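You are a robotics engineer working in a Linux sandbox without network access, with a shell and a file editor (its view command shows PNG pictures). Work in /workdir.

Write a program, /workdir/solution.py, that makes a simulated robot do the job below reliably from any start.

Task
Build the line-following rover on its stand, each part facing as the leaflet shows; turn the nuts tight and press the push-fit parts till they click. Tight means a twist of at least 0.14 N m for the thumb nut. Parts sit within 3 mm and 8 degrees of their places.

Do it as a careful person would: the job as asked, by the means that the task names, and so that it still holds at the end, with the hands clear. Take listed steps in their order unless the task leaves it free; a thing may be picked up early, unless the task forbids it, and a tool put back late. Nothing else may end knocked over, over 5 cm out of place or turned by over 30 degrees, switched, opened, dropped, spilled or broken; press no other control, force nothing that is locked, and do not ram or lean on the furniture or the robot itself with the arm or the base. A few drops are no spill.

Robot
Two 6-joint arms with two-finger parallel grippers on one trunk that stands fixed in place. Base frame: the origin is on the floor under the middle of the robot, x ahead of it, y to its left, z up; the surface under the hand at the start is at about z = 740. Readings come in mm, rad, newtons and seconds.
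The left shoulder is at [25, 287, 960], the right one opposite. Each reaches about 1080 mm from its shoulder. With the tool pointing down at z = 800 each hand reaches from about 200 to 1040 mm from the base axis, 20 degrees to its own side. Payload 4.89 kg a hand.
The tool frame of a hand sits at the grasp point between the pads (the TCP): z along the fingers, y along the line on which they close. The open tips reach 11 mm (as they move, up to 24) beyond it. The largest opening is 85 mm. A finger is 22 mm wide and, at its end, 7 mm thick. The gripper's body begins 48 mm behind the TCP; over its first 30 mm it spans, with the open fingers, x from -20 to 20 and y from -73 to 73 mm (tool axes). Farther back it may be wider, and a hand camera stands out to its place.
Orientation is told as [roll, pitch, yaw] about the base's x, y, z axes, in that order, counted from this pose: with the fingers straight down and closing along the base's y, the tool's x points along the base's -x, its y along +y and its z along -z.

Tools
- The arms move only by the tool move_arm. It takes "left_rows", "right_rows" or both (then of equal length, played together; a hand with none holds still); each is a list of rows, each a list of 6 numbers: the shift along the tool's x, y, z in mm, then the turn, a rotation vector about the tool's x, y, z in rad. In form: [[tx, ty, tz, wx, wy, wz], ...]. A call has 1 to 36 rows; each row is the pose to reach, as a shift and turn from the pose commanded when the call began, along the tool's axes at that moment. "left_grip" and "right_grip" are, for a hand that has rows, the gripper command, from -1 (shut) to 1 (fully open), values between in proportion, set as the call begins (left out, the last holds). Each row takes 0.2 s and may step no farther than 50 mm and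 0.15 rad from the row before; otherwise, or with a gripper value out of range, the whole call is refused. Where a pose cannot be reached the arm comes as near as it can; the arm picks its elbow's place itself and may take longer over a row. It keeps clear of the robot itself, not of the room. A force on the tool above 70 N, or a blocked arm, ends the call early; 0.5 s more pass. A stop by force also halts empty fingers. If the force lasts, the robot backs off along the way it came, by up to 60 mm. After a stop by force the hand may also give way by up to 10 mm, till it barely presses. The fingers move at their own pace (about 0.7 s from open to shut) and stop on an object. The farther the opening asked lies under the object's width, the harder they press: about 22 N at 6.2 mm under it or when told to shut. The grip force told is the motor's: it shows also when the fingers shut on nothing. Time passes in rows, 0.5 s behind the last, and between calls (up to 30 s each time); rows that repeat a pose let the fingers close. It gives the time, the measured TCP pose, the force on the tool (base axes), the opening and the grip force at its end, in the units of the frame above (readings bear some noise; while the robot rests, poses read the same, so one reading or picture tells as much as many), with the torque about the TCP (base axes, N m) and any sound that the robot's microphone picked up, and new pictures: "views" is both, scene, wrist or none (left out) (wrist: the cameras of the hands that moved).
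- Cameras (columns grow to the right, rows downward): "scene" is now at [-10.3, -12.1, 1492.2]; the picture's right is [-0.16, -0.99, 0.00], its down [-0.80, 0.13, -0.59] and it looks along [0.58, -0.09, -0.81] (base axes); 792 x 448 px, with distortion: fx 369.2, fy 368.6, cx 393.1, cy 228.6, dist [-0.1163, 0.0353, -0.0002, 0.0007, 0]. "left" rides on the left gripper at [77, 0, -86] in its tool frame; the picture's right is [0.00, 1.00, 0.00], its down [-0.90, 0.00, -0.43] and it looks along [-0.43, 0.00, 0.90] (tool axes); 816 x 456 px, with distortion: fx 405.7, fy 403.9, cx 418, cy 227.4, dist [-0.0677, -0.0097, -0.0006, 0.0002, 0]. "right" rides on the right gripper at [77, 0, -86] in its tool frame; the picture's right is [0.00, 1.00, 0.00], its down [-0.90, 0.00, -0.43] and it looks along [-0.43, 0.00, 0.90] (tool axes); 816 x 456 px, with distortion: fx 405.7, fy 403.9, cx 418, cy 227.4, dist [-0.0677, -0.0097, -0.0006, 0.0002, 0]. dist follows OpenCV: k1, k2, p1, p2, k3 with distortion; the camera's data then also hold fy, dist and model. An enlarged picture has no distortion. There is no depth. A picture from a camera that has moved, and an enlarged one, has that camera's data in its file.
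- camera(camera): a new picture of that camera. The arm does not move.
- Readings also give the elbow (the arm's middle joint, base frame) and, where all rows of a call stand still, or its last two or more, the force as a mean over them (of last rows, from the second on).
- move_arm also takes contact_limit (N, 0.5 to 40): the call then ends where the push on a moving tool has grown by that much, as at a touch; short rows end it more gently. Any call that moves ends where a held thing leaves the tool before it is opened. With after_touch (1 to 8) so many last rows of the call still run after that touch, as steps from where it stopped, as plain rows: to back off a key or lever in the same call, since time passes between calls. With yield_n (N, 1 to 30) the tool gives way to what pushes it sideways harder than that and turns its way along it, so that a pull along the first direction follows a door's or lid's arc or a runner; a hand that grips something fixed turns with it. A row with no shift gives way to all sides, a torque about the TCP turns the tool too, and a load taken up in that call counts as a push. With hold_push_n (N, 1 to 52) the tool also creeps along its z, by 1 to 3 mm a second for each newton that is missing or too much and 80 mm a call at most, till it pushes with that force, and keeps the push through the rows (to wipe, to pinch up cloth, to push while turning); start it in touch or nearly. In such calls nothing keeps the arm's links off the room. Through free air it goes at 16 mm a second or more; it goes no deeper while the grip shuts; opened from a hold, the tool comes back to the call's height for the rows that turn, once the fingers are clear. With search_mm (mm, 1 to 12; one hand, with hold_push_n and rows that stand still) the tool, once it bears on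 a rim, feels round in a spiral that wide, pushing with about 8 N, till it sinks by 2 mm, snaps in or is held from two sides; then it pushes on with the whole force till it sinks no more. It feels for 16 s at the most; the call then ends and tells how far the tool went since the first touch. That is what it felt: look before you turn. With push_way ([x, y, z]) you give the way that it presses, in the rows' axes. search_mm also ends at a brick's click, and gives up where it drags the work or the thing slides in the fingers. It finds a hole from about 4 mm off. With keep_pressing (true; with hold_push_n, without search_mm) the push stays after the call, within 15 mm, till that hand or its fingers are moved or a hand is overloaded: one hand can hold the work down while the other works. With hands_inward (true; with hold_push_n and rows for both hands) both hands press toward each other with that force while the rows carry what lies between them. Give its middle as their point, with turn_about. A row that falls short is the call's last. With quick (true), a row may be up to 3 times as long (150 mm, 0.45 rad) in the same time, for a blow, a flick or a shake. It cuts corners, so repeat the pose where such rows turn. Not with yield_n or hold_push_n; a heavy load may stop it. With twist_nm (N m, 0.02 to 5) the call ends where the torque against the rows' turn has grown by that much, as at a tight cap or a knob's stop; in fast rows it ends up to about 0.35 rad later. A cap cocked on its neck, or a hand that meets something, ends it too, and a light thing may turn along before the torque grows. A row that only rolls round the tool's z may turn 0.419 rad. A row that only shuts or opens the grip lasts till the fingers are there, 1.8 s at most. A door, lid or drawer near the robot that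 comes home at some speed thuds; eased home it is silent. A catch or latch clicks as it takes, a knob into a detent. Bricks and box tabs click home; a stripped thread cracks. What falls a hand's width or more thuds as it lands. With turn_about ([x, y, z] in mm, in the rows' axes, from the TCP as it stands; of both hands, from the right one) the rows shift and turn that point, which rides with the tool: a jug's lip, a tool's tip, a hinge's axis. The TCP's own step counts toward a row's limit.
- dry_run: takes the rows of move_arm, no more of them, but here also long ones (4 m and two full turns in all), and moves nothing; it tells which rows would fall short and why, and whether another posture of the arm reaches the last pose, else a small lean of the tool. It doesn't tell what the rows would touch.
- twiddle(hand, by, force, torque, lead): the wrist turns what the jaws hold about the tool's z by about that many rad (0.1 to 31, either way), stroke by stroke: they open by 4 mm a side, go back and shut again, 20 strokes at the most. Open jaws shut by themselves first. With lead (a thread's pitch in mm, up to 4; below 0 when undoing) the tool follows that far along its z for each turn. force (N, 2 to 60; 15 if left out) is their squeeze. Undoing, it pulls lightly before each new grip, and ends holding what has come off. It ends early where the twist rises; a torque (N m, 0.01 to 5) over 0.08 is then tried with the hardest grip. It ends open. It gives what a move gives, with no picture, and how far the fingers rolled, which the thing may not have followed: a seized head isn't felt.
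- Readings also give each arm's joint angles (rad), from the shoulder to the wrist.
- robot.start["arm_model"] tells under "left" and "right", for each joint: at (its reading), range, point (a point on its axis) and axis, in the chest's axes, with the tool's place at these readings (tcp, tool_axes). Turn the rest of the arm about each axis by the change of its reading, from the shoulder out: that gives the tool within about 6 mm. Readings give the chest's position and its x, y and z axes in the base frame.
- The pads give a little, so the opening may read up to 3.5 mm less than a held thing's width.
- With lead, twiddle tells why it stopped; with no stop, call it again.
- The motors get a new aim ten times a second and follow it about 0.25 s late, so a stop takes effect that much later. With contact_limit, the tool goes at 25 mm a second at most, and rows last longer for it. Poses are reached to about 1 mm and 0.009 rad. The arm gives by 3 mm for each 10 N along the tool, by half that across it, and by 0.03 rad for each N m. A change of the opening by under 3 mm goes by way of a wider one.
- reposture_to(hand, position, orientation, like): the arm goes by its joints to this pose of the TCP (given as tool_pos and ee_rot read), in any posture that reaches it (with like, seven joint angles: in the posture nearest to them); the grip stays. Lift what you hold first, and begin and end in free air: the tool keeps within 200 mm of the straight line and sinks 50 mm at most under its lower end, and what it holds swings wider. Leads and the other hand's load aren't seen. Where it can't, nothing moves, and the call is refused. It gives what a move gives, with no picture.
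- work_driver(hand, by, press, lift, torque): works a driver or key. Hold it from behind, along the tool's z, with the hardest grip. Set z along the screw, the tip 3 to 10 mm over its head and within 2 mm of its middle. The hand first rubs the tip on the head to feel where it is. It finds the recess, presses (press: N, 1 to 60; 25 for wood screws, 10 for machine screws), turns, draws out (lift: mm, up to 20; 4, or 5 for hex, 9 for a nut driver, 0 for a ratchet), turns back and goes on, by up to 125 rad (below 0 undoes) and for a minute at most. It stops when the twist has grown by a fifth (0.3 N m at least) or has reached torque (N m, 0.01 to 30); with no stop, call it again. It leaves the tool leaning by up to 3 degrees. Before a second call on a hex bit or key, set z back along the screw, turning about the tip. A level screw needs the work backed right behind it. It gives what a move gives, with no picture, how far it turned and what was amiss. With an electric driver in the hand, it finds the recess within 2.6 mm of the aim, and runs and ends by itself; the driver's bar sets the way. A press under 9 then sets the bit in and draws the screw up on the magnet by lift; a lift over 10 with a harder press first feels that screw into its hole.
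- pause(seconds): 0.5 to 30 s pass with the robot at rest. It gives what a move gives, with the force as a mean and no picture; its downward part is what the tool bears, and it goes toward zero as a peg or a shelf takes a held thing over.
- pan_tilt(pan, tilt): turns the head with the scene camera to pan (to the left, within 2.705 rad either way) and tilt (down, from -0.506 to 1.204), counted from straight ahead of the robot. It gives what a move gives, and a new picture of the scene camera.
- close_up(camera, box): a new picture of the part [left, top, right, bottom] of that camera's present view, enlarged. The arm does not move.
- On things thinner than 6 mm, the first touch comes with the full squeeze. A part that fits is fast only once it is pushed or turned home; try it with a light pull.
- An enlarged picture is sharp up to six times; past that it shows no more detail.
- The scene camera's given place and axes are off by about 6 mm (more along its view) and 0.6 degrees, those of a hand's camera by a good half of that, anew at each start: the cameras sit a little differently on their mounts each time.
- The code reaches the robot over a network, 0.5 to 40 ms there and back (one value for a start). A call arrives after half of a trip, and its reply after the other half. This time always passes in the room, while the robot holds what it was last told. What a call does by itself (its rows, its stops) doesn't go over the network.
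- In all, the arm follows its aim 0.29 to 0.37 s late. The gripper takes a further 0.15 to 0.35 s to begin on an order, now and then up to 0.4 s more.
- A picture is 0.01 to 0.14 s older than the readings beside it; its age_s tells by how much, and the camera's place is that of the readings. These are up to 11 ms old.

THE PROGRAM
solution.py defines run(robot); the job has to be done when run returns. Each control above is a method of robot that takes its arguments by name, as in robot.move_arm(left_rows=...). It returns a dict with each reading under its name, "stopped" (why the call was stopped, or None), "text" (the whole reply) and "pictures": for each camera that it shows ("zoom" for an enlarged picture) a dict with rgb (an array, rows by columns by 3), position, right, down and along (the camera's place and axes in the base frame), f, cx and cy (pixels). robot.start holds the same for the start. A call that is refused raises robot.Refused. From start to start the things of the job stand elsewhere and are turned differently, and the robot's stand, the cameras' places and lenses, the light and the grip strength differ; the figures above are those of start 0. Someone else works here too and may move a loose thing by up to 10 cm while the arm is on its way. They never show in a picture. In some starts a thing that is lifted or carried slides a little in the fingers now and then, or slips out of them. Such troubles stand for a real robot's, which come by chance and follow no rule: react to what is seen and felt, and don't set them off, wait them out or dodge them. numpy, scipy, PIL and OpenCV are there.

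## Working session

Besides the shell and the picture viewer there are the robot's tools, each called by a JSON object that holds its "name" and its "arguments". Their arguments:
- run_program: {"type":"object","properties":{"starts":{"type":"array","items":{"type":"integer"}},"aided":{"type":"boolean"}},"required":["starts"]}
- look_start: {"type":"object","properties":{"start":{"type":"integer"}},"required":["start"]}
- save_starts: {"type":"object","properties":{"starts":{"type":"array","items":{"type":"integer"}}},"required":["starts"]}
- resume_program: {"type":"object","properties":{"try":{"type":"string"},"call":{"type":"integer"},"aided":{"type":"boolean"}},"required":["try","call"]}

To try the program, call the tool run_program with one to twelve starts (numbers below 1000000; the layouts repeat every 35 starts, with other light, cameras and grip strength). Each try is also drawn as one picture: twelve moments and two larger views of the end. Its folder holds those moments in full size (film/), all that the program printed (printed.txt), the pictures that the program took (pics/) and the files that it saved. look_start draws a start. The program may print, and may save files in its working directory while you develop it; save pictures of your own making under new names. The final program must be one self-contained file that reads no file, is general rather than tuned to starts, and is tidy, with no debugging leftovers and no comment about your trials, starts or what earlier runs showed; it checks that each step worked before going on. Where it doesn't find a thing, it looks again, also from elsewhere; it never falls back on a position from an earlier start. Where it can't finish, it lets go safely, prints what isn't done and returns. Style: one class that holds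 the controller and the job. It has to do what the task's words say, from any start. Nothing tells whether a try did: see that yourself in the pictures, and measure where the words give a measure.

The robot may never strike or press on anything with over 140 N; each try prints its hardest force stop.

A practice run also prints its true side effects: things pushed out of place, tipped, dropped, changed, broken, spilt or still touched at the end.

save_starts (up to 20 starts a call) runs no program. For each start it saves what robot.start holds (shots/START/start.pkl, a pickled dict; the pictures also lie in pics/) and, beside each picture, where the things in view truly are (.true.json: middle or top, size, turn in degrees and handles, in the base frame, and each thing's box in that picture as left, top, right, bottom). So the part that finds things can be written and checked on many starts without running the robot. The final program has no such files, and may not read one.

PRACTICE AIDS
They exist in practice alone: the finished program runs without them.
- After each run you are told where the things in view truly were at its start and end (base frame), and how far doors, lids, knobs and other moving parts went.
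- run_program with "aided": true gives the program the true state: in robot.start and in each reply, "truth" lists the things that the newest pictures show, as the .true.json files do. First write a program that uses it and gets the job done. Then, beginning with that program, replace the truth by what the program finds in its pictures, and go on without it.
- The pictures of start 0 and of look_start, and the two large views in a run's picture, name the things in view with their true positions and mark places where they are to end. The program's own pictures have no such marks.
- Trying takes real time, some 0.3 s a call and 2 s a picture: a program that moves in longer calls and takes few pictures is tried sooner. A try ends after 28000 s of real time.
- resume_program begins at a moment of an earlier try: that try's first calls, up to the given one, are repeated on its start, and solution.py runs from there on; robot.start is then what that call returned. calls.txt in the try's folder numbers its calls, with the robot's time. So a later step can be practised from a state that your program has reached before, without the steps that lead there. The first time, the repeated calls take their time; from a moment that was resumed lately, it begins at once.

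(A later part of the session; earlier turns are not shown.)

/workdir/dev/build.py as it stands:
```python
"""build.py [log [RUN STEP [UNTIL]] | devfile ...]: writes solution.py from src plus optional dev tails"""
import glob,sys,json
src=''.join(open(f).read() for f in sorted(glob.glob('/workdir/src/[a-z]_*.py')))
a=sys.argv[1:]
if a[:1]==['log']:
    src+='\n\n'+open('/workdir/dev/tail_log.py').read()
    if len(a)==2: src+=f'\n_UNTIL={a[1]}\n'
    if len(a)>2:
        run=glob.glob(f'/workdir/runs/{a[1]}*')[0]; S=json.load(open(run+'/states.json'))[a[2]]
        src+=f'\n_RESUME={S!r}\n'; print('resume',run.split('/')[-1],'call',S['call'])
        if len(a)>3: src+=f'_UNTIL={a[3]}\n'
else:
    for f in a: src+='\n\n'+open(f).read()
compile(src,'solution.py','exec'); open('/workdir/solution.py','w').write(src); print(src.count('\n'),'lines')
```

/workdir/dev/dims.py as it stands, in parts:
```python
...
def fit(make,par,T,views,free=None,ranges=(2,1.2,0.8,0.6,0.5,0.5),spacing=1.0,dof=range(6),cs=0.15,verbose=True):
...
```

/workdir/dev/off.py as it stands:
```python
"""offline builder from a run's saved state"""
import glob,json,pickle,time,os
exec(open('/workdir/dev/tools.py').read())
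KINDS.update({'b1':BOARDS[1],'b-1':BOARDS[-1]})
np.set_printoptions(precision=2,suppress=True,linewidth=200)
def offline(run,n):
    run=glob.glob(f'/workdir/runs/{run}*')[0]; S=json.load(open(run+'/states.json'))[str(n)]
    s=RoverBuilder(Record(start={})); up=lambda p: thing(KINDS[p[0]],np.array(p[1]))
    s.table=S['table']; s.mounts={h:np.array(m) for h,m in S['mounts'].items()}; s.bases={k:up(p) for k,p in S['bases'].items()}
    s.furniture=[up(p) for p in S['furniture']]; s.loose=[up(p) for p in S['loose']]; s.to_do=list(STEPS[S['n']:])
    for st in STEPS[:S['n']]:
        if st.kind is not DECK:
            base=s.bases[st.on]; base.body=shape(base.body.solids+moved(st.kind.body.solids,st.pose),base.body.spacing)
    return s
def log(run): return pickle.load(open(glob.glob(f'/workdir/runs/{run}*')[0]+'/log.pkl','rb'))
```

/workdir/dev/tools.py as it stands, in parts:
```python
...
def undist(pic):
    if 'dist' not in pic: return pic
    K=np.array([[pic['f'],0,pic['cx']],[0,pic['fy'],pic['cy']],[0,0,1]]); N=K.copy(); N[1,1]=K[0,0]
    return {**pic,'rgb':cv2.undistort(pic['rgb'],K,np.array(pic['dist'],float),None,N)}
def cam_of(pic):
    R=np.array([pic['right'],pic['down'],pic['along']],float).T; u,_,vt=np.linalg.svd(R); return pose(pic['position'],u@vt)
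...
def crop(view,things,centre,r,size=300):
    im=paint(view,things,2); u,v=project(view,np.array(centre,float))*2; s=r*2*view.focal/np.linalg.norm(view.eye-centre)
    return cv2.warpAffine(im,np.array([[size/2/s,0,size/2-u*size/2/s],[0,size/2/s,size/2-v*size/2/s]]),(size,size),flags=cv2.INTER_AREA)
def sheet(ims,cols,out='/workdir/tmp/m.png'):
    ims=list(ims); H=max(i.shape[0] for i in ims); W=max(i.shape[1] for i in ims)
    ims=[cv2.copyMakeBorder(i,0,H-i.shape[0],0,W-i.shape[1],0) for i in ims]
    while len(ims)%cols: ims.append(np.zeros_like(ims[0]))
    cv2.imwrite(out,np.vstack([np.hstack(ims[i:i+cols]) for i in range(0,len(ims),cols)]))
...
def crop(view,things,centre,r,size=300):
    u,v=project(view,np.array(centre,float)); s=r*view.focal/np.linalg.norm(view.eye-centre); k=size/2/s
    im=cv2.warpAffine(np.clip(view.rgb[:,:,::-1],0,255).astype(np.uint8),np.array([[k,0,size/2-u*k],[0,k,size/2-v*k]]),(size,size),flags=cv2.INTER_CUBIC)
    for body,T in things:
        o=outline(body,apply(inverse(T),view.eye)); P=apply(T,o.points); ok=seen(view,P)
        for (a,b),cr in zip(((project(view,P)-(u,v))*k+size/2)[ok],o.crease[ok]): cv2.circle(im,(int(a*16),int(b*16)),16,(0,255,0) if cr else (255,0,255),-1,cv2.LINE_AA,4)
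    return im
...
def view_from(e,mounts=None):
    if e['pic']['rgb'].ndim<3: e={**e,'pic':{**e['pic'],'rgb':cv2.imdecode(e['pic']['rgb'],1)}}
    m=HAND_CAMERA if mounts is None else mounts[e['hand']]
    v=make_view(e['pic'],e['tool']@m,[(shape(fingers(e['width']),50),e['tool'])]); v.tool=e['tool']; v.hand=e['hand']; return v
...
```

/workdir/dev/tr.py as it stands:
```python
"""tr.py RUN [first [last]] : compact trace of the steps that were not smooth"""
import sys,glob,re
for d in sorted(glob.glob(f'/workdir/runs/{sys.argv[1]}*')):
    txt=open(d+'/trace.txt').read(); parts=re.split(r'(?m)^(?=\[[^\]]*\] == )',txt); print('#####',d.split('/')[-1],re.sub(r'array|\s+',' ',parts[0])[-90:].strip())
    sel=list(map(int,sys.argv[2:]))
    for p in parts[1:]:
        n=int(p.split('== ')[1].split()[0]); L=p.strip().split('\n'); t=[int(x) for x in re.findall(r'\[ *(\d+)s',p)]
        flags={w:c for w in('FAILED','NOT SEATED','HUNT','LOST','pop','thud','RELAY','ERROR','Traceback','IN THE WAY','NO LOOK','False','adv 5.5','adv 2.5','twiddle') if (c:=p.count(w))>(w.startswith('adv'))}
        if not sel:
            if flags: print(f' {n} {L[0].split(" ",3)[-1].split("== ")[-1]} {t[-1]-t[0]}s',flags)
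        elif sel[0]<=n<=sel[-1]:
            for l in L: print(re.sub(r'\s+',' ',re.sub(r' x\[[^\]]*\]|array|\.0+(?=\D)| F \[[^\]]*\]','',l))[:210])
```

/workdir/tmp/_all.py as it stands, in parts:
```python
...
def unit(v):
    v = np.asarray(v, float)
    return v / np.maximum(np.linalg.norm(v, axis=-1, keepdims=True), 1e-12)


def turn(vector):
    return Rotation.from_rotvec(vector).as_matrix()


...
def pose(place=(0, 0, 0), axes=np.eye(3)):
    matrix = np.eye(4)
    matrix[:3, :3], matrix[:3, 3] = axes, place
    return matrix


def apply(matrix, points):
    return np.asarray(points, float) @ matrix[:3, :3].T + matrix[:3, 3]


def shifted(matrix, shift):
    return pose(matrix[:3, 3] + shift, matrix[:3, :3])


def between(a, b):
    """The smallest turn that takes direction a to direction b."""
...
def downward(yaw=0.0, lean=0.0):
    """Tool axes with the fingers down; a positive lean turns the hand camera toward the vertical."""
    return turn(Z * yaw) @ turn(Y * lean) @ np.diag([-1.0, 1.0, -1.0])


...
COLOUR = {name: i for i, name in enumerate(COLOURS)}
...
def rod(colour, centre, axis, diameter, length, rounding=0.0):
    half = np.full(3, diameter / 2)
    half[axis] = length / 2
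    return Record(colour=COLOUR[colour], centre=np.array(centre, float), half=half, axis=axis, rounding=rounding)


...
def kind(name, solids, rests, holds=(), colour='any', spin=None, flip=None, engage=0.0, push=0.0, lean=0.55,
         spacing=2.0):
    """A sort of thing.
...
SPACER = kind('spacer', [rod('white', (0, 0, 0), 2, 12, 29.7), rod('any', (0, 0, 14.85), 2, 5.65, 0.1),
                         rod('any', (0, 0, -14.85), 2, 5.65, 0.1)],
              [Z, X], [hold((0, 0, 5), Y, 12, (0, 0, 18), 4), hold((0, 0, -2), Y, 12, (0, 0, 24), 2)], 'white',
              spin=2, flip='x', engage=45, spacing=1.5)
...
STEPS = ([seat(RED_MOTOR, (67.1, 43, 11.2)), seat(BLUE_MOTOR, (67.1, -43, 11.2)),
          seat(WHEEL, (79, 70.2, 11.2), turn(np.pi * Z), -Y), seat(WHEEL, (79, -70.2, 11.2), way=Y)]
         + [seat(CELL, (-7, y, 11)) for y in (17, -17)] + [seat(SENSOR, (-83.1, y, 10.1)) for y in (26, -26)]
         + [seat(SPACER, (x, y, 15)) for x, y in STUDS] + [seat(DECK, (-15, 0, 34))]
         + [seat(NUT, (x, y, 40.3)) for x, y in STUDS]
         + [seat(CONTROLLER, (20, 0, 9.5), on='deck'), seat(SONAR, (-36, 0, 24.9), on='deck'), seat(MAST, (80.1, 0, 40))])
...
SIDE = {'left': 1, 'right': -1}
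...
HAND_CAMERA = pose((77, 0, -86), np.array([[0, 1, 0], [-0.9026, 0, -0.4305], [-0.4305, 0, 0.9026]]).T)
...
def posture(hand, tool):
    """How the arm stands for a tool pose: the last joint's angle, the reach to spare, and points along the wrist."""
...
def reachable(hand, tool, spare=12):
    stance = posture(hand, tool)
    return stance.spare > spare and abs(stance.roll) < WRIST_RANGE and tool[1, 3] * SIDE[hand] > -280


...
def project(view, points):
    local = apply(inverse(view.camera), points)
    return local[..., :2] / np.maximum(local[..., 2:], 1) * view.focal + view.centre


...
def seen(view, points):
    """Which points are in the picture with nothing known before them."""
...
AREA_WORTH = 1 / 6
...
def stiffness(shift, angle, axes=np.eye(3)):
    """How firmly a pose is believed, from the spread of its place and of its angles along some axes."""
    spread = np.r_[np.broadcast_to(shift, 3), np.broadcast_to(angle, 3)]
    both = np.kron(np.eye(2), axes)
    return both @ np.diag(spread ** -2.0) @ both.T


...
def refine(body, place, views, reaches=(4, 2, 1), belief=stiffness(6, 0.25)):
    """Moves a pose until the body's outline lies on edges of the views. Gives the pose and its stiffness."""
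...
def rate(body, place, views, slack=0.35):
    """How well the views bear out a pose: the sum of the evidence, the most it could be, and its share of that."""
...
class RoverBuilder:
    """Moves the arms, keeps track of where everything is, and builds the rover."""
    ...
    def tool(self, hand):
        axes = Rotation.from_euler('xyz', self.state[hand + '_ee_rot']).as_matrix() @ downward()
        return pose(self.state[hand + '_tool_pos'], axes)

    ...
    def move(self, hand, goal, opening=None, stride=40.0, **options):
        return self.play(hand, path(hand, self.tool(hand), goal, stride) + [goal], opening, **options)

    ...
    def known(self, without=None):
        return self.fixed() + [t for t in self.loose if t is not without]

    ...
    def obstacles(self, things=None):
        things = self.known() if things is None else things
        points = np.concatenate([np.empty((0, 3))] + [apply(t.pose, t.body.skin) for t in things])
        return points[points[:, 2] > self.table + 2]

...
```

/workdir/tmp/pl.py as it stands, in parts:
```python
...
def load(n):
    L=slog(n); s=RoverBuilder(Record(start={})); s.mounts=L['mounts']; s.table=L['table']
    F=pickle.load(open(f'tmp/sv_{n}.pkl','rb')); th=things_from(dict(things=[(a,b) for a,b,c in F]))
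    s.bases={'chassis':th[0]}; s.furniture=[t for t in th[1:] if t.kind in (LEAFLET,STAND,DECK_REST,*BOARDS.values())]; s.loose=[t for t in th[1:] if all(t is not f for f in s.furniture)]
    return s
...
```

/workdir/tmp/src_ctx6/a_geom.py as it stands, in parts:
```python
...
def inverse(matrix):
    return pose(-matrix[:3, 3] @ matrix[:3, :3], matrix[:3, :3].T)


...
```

View /workdir/tmp/m.png

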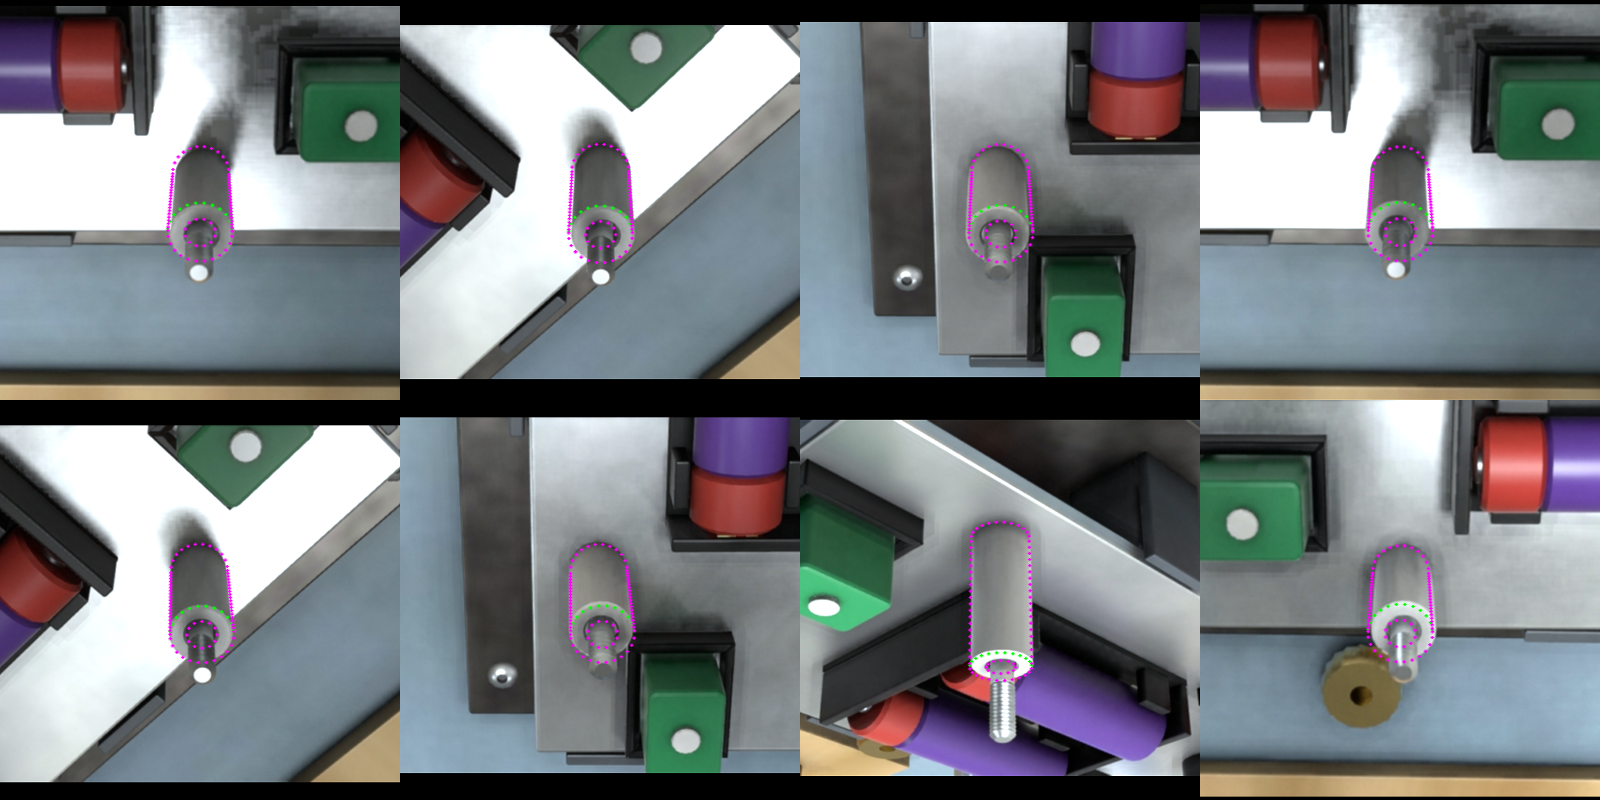

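```bash
cd /workdir && grep -n "hardest press" runs/022_start9/trace.txt | head -2 | cut -c1-200; python dev/tr.py 022_start9 4 | cut -c1-230 | head -24
```

```text
46:[ 791s c214]    . {'contact_limit': 3} d [ 31.9 -69.1 -30.4] F [0.9, -0.2, -0.6] w 17.4 ['the left forearm leant on something, up to 57 N', 'hardest press of base, trunk or arm so far: 57 N']
47:[ 792s c215]    . {} d [ 32.6 -69.4 -28.8] F [0.1, -0.6, -0.6] w 28.0 ['the left forearm leant on something, up to 59 N', 'hardest press of base, trunk or arm so far: 59 N']
##### 022_start9 0.04, -0.4 ])), ('right',  ([-0.38, -2.38, 0.38, 0.31, 0.21, -0.15]))] missing {} weak []
[ 628s c200] == 4 cell
[ 637s c205] locate cell True [543.9 173.5 748.8] z[-0.02 0.23 0.97] moved [0.33 0.01] views [54, 55] share 0.78
[ 677s c205] plan NONE
[ 708s c205] plan NONE
[ 766s c205] RELAY left w 18 open 25 cost 1.7 take z [ 0.72 0. -0.7 ] goal [743.9 -75. 771.2] z[ 0.71 0. -0.71] spare 83
[ 785s c211] take w 17.4 [ 0.22 0. 0.21 -0.12 -0.05 0.17] view 56
[ 791s c214] . {'contact_limit': 3} d [ 31.9 -69.1 -30.4] w 17.4 ['the left forearm leant on something, up to 57 N', 'hardest press of base, trunk or arm so far: 57 N']
[ 792s c215] . {} d [ 32.6 -69.4 -28.8] w 28 ['the left forearm leant on something, up to 59 N', 'hardest press of base, trunk or arm so far: 59 N']
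[ 793s c216] . {} d [ -7.9 -66.9 -0.9] w 28 ['the left forearm leant on something, up to 59 N', 'hardest press of base, trunk or arm so far: 59 N']
[ 793s c216] put down {'cell': ([775.81, -76.96, 754.26])}
[ 796s c218] . {} d [ 483.2 499.3 1081.8] w 84.7 ['hardest press of base, trunk or arm so far: 59 N']
[ 798s c219] . {} d [764.6 -90.2 867.5] w 85 ['hardest press of base, trunk or arm so far: 59 N']
[ 802s c222] . {} d [793.4 -77.1 867.8] w 85 ['hardest press of base, trunk or arm so far: 59 N']
[ 809s c223] locate cell True [775.1 -78. 748.4] z[-0.01 0.09 1. ] moved [6. 0.01] views [57, 58] share 0.82
[ 811s c223] plan right w 18 open 31 cost 0 take z [ 0.01 -0. -1. ] goal [627.7 107.9 803.2] z[-0. -0. -1.] spare 136
[ 816s c225] . {} d [774.3 -77.9 822.2] w 31.5 ['hardest press of base, trunk or arm so far: 59 N']
[ 818s c227] . {} d [775. -77.8 800.4] w 31.5 ['hardest press of base, trunk or arm so far: 59 N']
[ 819s c228] . {'contact_limit': 5} d [776. -78.9 768.5] w 31.5 ['hardest press of base, trunk or arm so far: 59 N']
[ 819s c229] . {'contact_limit': 6} d [775.1 -77.5 768.9] w 31.5 ['hardest press of base, trunk or arm so far: 59 N']
[ 820s c230] . {'contact_limit': 6} d [775.1 -77.5 767.7] w 31.5 ['hardest press of base, trunk or arm so far: 59 N']
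[ 820s c231] . {'contact_limit': 6} d [775.2 -78.6 768.8] w 31.5 ['hardest press of base, trunk or arm so far: 59 N']
[ 821s c232] . {'contact_limit': 6} d [775.1 -77.8 767.8] w 31.5 ['hardest press of base, trunk or arm so far: 59 N']
[ 822s c233] . {} d [775.1 -77.7 767.8] w 17.7 ['hardest press of base, trunk or arm so far: 59 N']
```

```bash
cd /workdir && cat > tmp/t1.py <<'EOF'
exec(open('/workdir/dev/off.py').read())
s=offline('022_start9',4); L=log('022_start9')
print([(t.kind.name,t.pose[:3,3].round()) for t in s.loose])
for sg in (1,-1):
    z=unit([0.71,0,-0.71]); x=sg*unit([0.71,0,0.71]); t=pose((743.9,-75,776),np.c_[x,np.cross(z,x),z]); p=posture('left',t); print(p)
    for k in s.known():
        P=s.obstacles([k]); d=np.linalg.norm(P[:,None]-p.joints,axis=2)
        if len(P) and d.min()<130: print('  ',k.kind.name,d.min(0))
import pickle
S=pickle.load(open(glob.glob('/workdir/shots/9/start.pkl')[0],'rb')) if glob.glob('/workdir/shots/9/start.pkl') else None
if S:
    for j in S['arm_model']['left']['joints'] if 'joints' in S['arm_model']['left'] else S['arm_model']['left'].items(): print(j)
    print(S['left_elbow'],S['chest position'])
EOF
python tmp/t1.py; sed -n 205,216p runs/022_start9/calls.txt
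```

```text
[('deck', array([778., 287., 757.])), ('controller', array([ 754., -190.,  750.])), ('sonar', array([ 479., -354.,  765.])), ('cell', array([747., 402., 748.])), ('cell', array([544., 173., 749.])), ('mast', array([ 572., -336.,  780.])), ('line sensor', array([434., 263., 751.])), ('line sensor', array([ 504., -123.,  759.])), ('thumb nut', array([ 742., -271.,  748.])), ('thumb nut', array([ 658., -352.,  747.])), ('thumb nut', array([ 605., -145.,  756.])), ('thumb nut', array([ 595., -189.,  756.])), ('spacer', array([487., 435., 764.])), ('spacer', array([480., 377., 764.])), ('spacer', array([873., 312., 756.])), ('spacer', array([761.,  45., 755.]))]
namespace(roll=np.float64(2.7089035953107374), spare=np.float64(103.22365478080116), joints=array([[572.78, -75.  , 947.12],
       [508.59, -33.07, 882.93],
       [581.87,  79.12, 882.93]]))
   chassis [176.41 124.66  72.17]
   stand [206.03 131.43 114.2 ]
namespace(roll=np.float64(-0.43268905827905585), spare=np.float64(103.22365478080116), joints=array([[572.78, -75.  , 947.12],
       [508.59, -33.07, 882.93],
       [581.87,  79.12, 882.93]]))
   chassis [176.41 124.66  72.17]
   stand [206.03 131.43 114.2 ]
('at', [-0.10437, 0.27541, 0.0, 1.59698, 1.87239, 1.5708, -0.10437])
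('range', [[-2.96706, 2.96706], [-1.65806, 1.95477], [0.0, 0.0], [0.03491, 2.86234], [-1.15192, 4.76475], [-2.96706, 2.96706], [-3.05433, 3.05433]])
('point', [[60.0, 420.0, 0.0], [74.4, 282.7, 0.0], [74.4, 282.7, 0.0], [175.7, 425.1, 409.0], [548.0, 464.0, 292.6], [561.2, 337.7, 292.6], [660.7, 348.1, 192.6]])
('axis', [[0.0, 0.0, -1.0], [-0.1041, 0.9946, 0.0], [0.0, 0.0, 0.0], [-0.1041, 0.9946, 0.0], [0.1041, -0.9946, 0.0], [0.9946, 0.1041, 0.0001], [-0.0001, 0.0001, 1.0]])
('slides', [False, False, False, False, False, False, False])
('tcp', [660.7, 348.1, 50.5])
('tool_axes', [[-1.0, 0.0, -0.0001], [0.0, 1.0, -0.0001], [0.0001, -0.0001, -1.0]])
[174.3, 425.0, 1368.6] [0.1, -0.1, 960.1]
205 409.2 s close_up
206 443.4 s move_arm
207 443.4 s close_up
208 444.7 s move_arm
209 446.8 s move_arm
210 447.8 s move_arm
211 449.2 s move_arm
212 451.0 s move_arm
213 454.9 s move_arm
214 457.5 s move_arm
215 458.7 s move_arm
216 460.1 s move_arm
```

```bash
cd /workdir && cat > tmp/t1.py <<'EOF'
exec(open('/workdir/dev/off.py').read())
S=pickle.load(open('/workdir/shots/9/start.pkl','rb')); pic=undist(S['pictures']['scene']); cam=cam_of(pic); sc=3
im=cv2.resize(pic['rgb'][:,:,::-1],None,fx=sc,fy=sc,interpolation=cv2.INTER_CUBIC)
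v=Record(camera=cam,focal=pic['f']*sc,centre=np.array([pic['cx'],pic['cy']])*sc)
for h in SIDE:
    t=pose(S[h+'_tool_pos'],downward()); J=posture(h,t).joints; print(J, np.array(S['arm_model'][h]['point'])[4:]+(0,0,960))
    for j in J:
        u=project(v,j); d=apply(inverse(cam),j)[2]
        cv2.circle(im,tuple(u.astype(int)),3,(0,0,255),-1)
        for r,c in ((40,(0,255,0)),(65,(0,0,255))): cv2.circle(im,tuple(u.astype(int)),int(r*v.focal/d),c,1)
cv2.imwrite('tmp/m.png',im[:600,300:2100])
EOF
python tmp/t1.py
```

```text
[[ 660.7   348.1  1252.5 ]
 [ 561.24  337.7  1252.5 ]
 [ 547.3   470.97 1252.5 ]] [[ 548.   464.  1252.6]
 [ 561.2  337.7 1252.6]
 [ 660.7  348.1 1152.6]]
[[ 543.8  -136.3  1307.4 ]
 [ 447.95 -164.81 1307.4 ]
 [ 486.15 -293.25 1307.4 ]] [[ 484.1 -286.4 1307.4]
 [ 447.9 -164.7 1307.4]
 [ 543.7 -136.1 1207.4]]
```

View /workdir/tmp/m.png

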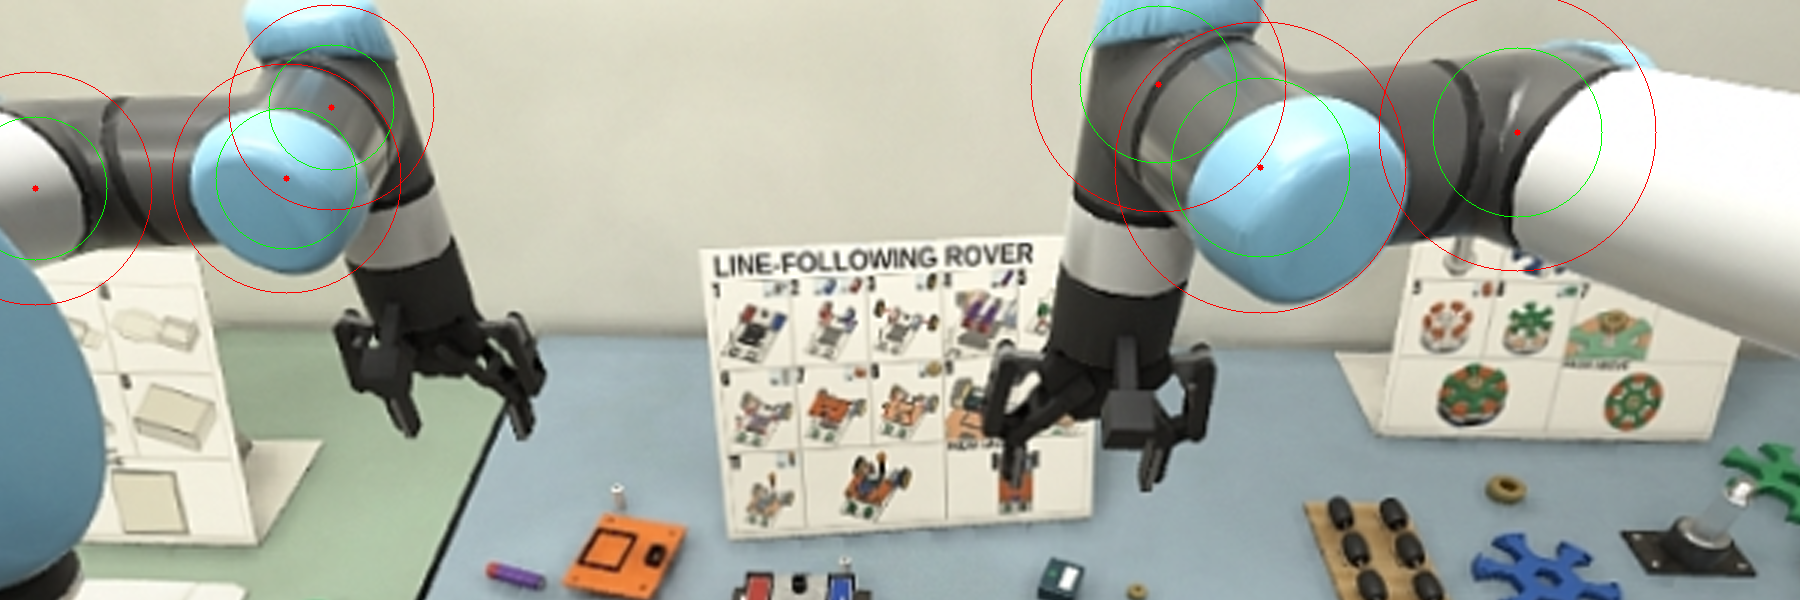

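```bash
cd /workdir && cat > tmp/x7.py <<'EOF'
np.set_printoptions(precision=1,suppress=True,linewidth=200)
def run(robot):
    b=RoverBuilder(robot)
    for h in SIDE: b.move(h,pose((480,SIDE[h]*500,1080),downward()))
    z=unit([0.71,0,-0.71]); x=unit([0.71,0,0.71]); t=pose((743.9,-75,900),np.c_[x,np.cross(z,x),z])
    b.move('left',shifted(t,100*Z),20); b.move('left',shifted(t,-70*Z))
    robot.pan_tilt(pan=0.0,tilt=0.9)
    for k in range(16):
        b.move('left',shifted(b.tool('left'),-4*Z),contact_limit=3)
        st=b.state; ex=[l for l in st['text'].split('\n') if not l.startswith(('left','right','chest','head','time'))]
        if k%5==0 or ex: print(st['left_tool_pos'],st['left_joint angles'],st['left_elbow'],posture('left',b.tool('left')).joints[2],ex)
        if ex: break
    p=robot.camera(camera='scene')['pictures']['scene']; cv2.imwrite('a.png',p['rgb'][:,:,::-1])
    b.move('right',pose((520,-330,900),downward(-1.57,0)@turn(Y*0.9)))
    p=robot.camera(camera='right')['pictures']['right']; cv2.imwrite('b.png',p['rgb'][:,:,::-1])
    b.move('left',shifted(b.tool('left'),100*Z))
EOF
python dev/build.py tmp/x7.py; python - <<'EOF'
exec(open('/workdir/dev/off.py').read())
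for sg in (1,-1):
  t=pose((520,-330,900),downward(-1.57,0)@turn(Y*0.9*sg)); print(sg,t[:3,2],(t@HAND_CAMERA)[:3,2:].T,reachable('right',t))
  t=pose((520,-330,900),downward(1.57,0)@turn(Y*0.9*sg)); print(sg,t[:3,2],(t@HAND_CAMERA)[:3,2:].T,reachable('right',t))
EOF
```

```text
1846 lines
1 [-0.    0.78 -0.62] [[  -0.      0.44   -0.9 ]
 [ 520.02 -349.5  1013.77]] True
1 [-0.   -0.78 -0.62] [[  -0.     -0.44   -0.9 ]
 [ 520.02 -310.5  1013.77]] True
-1 [ 0.   -0.78 -0.62] [[   0.     -0.97   -0.22]
 [ 519.91 -214.77  893.14]] True
-1 [ 0.    0.78 -0.62] [[   0.      0.97   -0.22]
 [ 519.91 -445.23  893.14]] True
```

```bash
cd /workdir && sed -i 's/pose((520,-330,900),downward(-1.57,0)@turn(Y\*0.9))/pose((480,-300,900),downward(1.57,0)@turn(Y*-0.9))/' tmp/x7.py && python dev/build.py tmp/x7.py
```

```text
1846 lines
```

{"name": "run_program", "arguments": {"starts": [9], "aided": true}}

```text
start 9: the program ran to its end; ended at 35 s after 23 calls; force stops 0; side effects: none; picture: runs/023_start9/film.png
truly, at the start (base frame, mm): long spacer middle [762.0, 44.0, 755.0], turned 129.0 degrees; long spacer middle [487.0, 435.0, 763.0], turned 65.0 degrees; long spacer middle [480.0, 377.0, 763.0], turned 165.0 degrees; long spacer middle [873.0, 312.0, 755.0], turned 42.0 degrees; top deck middle [778.0, 287.0, 760.0], turned -12.0 degrees; gear motor middle [537.0, 448.0, 759.0], turned 140.0 degrees; rover wheel middle [640.0, 245.0, 776.0], turned -177.0 degrees; line sensor middle [435.0, 263.0, 750.0], turned 176.0 degrees; gear motor middle [480.0, 44.0, 751.0], turned -61.0 degrees; rover wheel middle [640.0, -65.0, 776.0], turned -174.0 degrees; line sensor middle [504.0, -123.0, 758.0], turned 86.0 degrees; battery cell middle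 [747.0, 402.0, 749.0], turned 162.0 degrees; battery cell middle [544.0, 173.0, 749.0], turned 90.0 degrees; thumb nut middle [605.0, -145.0, 754.0], turned 150.0 degrees; thumb nut middle [596.0, -190.0, 754.0], turned 75.0 degrees; thumb nut middle [658.0, -351.0, 746.0], turned -71.0 degrees
truly, at the end (base frame, mm): long spacer middle [762.0, 44.0, 755.0], turned 129.0 degrees; long spacer middle [487.0, 435.0, 763.0], turned 65.0 degrees; long spacer middle [480.0, 377.0, 763.0], turned 165.0 degrees; long spacer middle [873.0, 312.0, 755.0], turned 42.0 degrees; top deck middle [778.0, 287.0, 760.0], turned -12.0 degrees; gear motor middle [537.0, 448.0, 759.0], turned 140.0 degrees; rover wheel middle [640.0, 245.0, 776.0], turned -177.0 degrees; line sensor middle [435.0, 263.0, 750.0], turned 176.0 degrees; gear motor middle [480.0, 44.0, 751.0], turned -61.0 degrees; rover wheel middle [640.0, -65.0, 776.0], turned -179.0 degrees; line sensor middle [504.0, -123.0, 758.0], turned 86.0 degrees; battery cell middle [747.0, 402.0, 749.0], turned 162.0 degrees; battery cell middle [544.0, 173.0, 749.0], turned 90.0 degrees; thumb nut middle [605.0, -145.0, 754.0], turned 150.0 degrees; thumb nut middle [596.0, -190.0, 754.0], turned 75.0 degrees; thumb nut middle [658.0, -351.0, 746.0], turned -71.0 degrees
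[744.8, -76.0, 826.8] [0.579, 0.948, 0.0, 1.4, 3.046, 1.97, -2.709] [344.2, 223.2, 1209.2] [582.7  77.5 933.4] []
[744.6, -75.9, 806.5] [0.579, 0.981, 0.0, 1.396, 3.075, 1.97, -2.709] [350.8, 220.4, 1196.8] [582.5  77.6 913.1] []
[744.5, -75.8, 787.3] [0.579, 1.016, 0.0, 1.389, 3.101, 1.97, -2.709] [356.8, 216.5, 1179.4] [582.4  77.7 893.9] []
[744.5, -76.1, 780.5] [0.579, 1.026, 0.0, 1.386, 3.11, 1.97, -2.709] [359.6, 214.5, 1178.5] [582.7  77.5 887.6] ["stopped in row 2 (left hand): the force on the tool changed by as much as was asked; the commanded pose now lies on the row's line, as far along as the tool got"]
```

```bash
cd /workdir && python -c "
import cv2,numpy as np
a=cv2.imread('runs/023_start9/a.png'); b=cv2.imread('runs/023_start9/b.png')
cv2.imwrite('tmp/m.png',np.hstack([cv2.resize(a[60:400,150:600],(604,456)),b]))"
```

```text
(no output)
```

View /workdir/tmp/m.png

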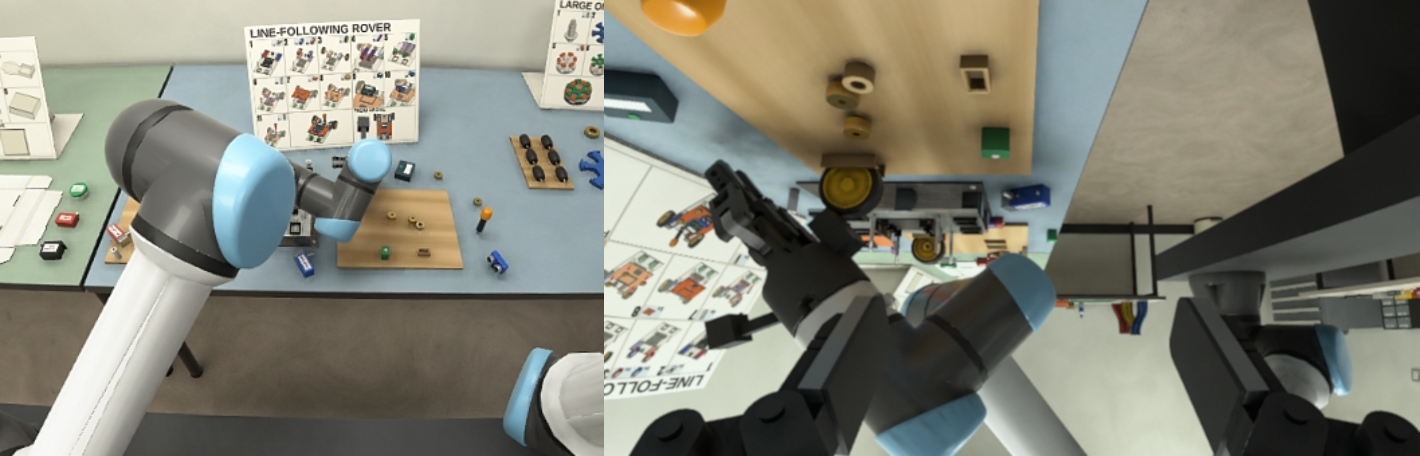

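```bash
cd /workdir && cat > tmp/t1.py <<'EOF'
exec(open('/workdir/dev/off.py').read()); exec(open('/workdir/dev/dims.py').read().split('def load')[0])
L=log('022_start4')
def make(p): return [rod('brass',(0,0,6.3-p.h/2),2,p.d,p.h),rod('brass',(0,0,6.3-p.h-p.ch/2),2,p.cd,p.ch),rod('any',(0,0,6.3),2,5.7,.1),rod('any',(0,0,6.3-p.h-p.ch),2,5.7,.1)]
ims=[]
for ns,T in (((139,140,141,142,143,144),pose((700.1,-59.5,745.9),turn(X*np.pi))),((149,150,154,155,159,160),pose((675.8,-66.6,748.8),between(Z,(-.38,.54,.75))))):
    V=[view_from(L['log'][n],L['mounts']) for n in ns]
    par,T,vs,body=fit(make,dict(d=19.5,h=9,cd=10.5,ch=3.6),T,V)
    ims+=[crop(v,[(body,T)],T[:3,3],17,260) for v in vs]
sheet(ims,6)
EOF
python tmp/t1.py
cat > tmp/t2.py <<'EOF'
exec(open('/workdir/dev/off.py').read())
def both(body,place,views):
    global AREA_WORTH
    r=rate(body,place,views); k=AREA_WORTH; AREA_WORTH=1e-9; e=rate(body,place,views); AREA_WORTH=k; return f'{r.share:.2f}/{e.total/max(e.amount,1):.2f}'
old=EVIDENCE.copy(); new=EVIDENCE.copy(); w=COLOUR['white']; new[:,w]=np.maximum(old[:,w],np.minimum(old[:,COLOUR['metal']],0.0))
for run in ('022_start5','022_start9','022_start2'):
    L=log(run); s=offline(run,8)
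    for E in (old,new):
        EVIDENCE=E; out=[]; bare=[]
        for n,e in enumerate(L['log']):
            for note in e.get('notes',[]):
                if note[0]=='seated' and note[1]=='spacer':
                    v=view_from(e,L['mounts']); out.append(both(SPACER.body,note[3],[v]))
                if note[0]=='seated' and note[1] in('line sensor',):
                    v=view_from(e,L['mounts'])
                    for st in STEPS[8:10]:
                        P=note[2]@st.pose
                        if seen(v,P[None,:3,3])[0]:
                            P=refine(SPACER.body,P,[v],(3,1.5,.8),stiffness(2,.05))[0]; bare.append(both(SPACER.body,P,[v]))
        print(run,out,'bare',bare)
EOF
python tmp/t2.py
```

```text
res 0.031 [700.  -59.5 745.6] z[-0. -0. -1.] x[ 1.    0.07 -0.  ] cam 0.04 {'d': 19.07, 'h': 9.51, 'cd': 10.67, 'ch': 4.07}
res 0.037 [675.8 -66.5 748.5] z[-0.37  0.53  0.76] x[0.91 0.05 0.4 ] cam 0.08 {'d': 19.06, 'h': 9.06, 'cd': 10.86, 'ch': 3.85}
022_start5 ['0.05/0.06', '0.04/0.04', '0.43/0.61', '0.37/0.45', '0.23/0.34', '0.21/0.32'] bare ['-0.39/-0.26', '-0.22/-0.15', '-0.23/-0.15', '-0.31/-0.21']
022_start5 ['0.03/0.02', '0.00/0.00', '0.39/0.54', '0.36/0.44', '0.26/0.35', '0.22/0.32'] bare ['-0.38/-0.25', '-0.20/-0.13', '-0.22/-0.15', '-0.30/-0.20']
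022_start9 ['0.09/0.08', '0.33/0.41', '0.26/0.38', '0.25/0.36'] bare ['-0.33/-0.22', '-0.12/-0.08', '-0.36/-0.24', '-0.35/-0.23']
022_start9 ['0.10/0.09', '0.32/0.39', '0.23/0.33', '0.22/0.31'] bare ['-0.33/-0.22', '-0.11/-0.07', '-0.35/-0.24', '-0.34/-0.23']
022_start2 ['0.12/0.12', '0.35/0.44', '0.21/0.30', '0.23/0.33'] bare ['-0.38/-0.25', '-0.19/-0.13', '-0.31/-0.21', '-0.25/-0.16']
022_start2 ['0.11/0.09', '0.34/0.43', '0.18/0.26', '0.22/0.31'] bare ['-0.36/-0.24', '-0.16/-0.11', '-0.29/-0.19', '-0.26/-0.17']
```

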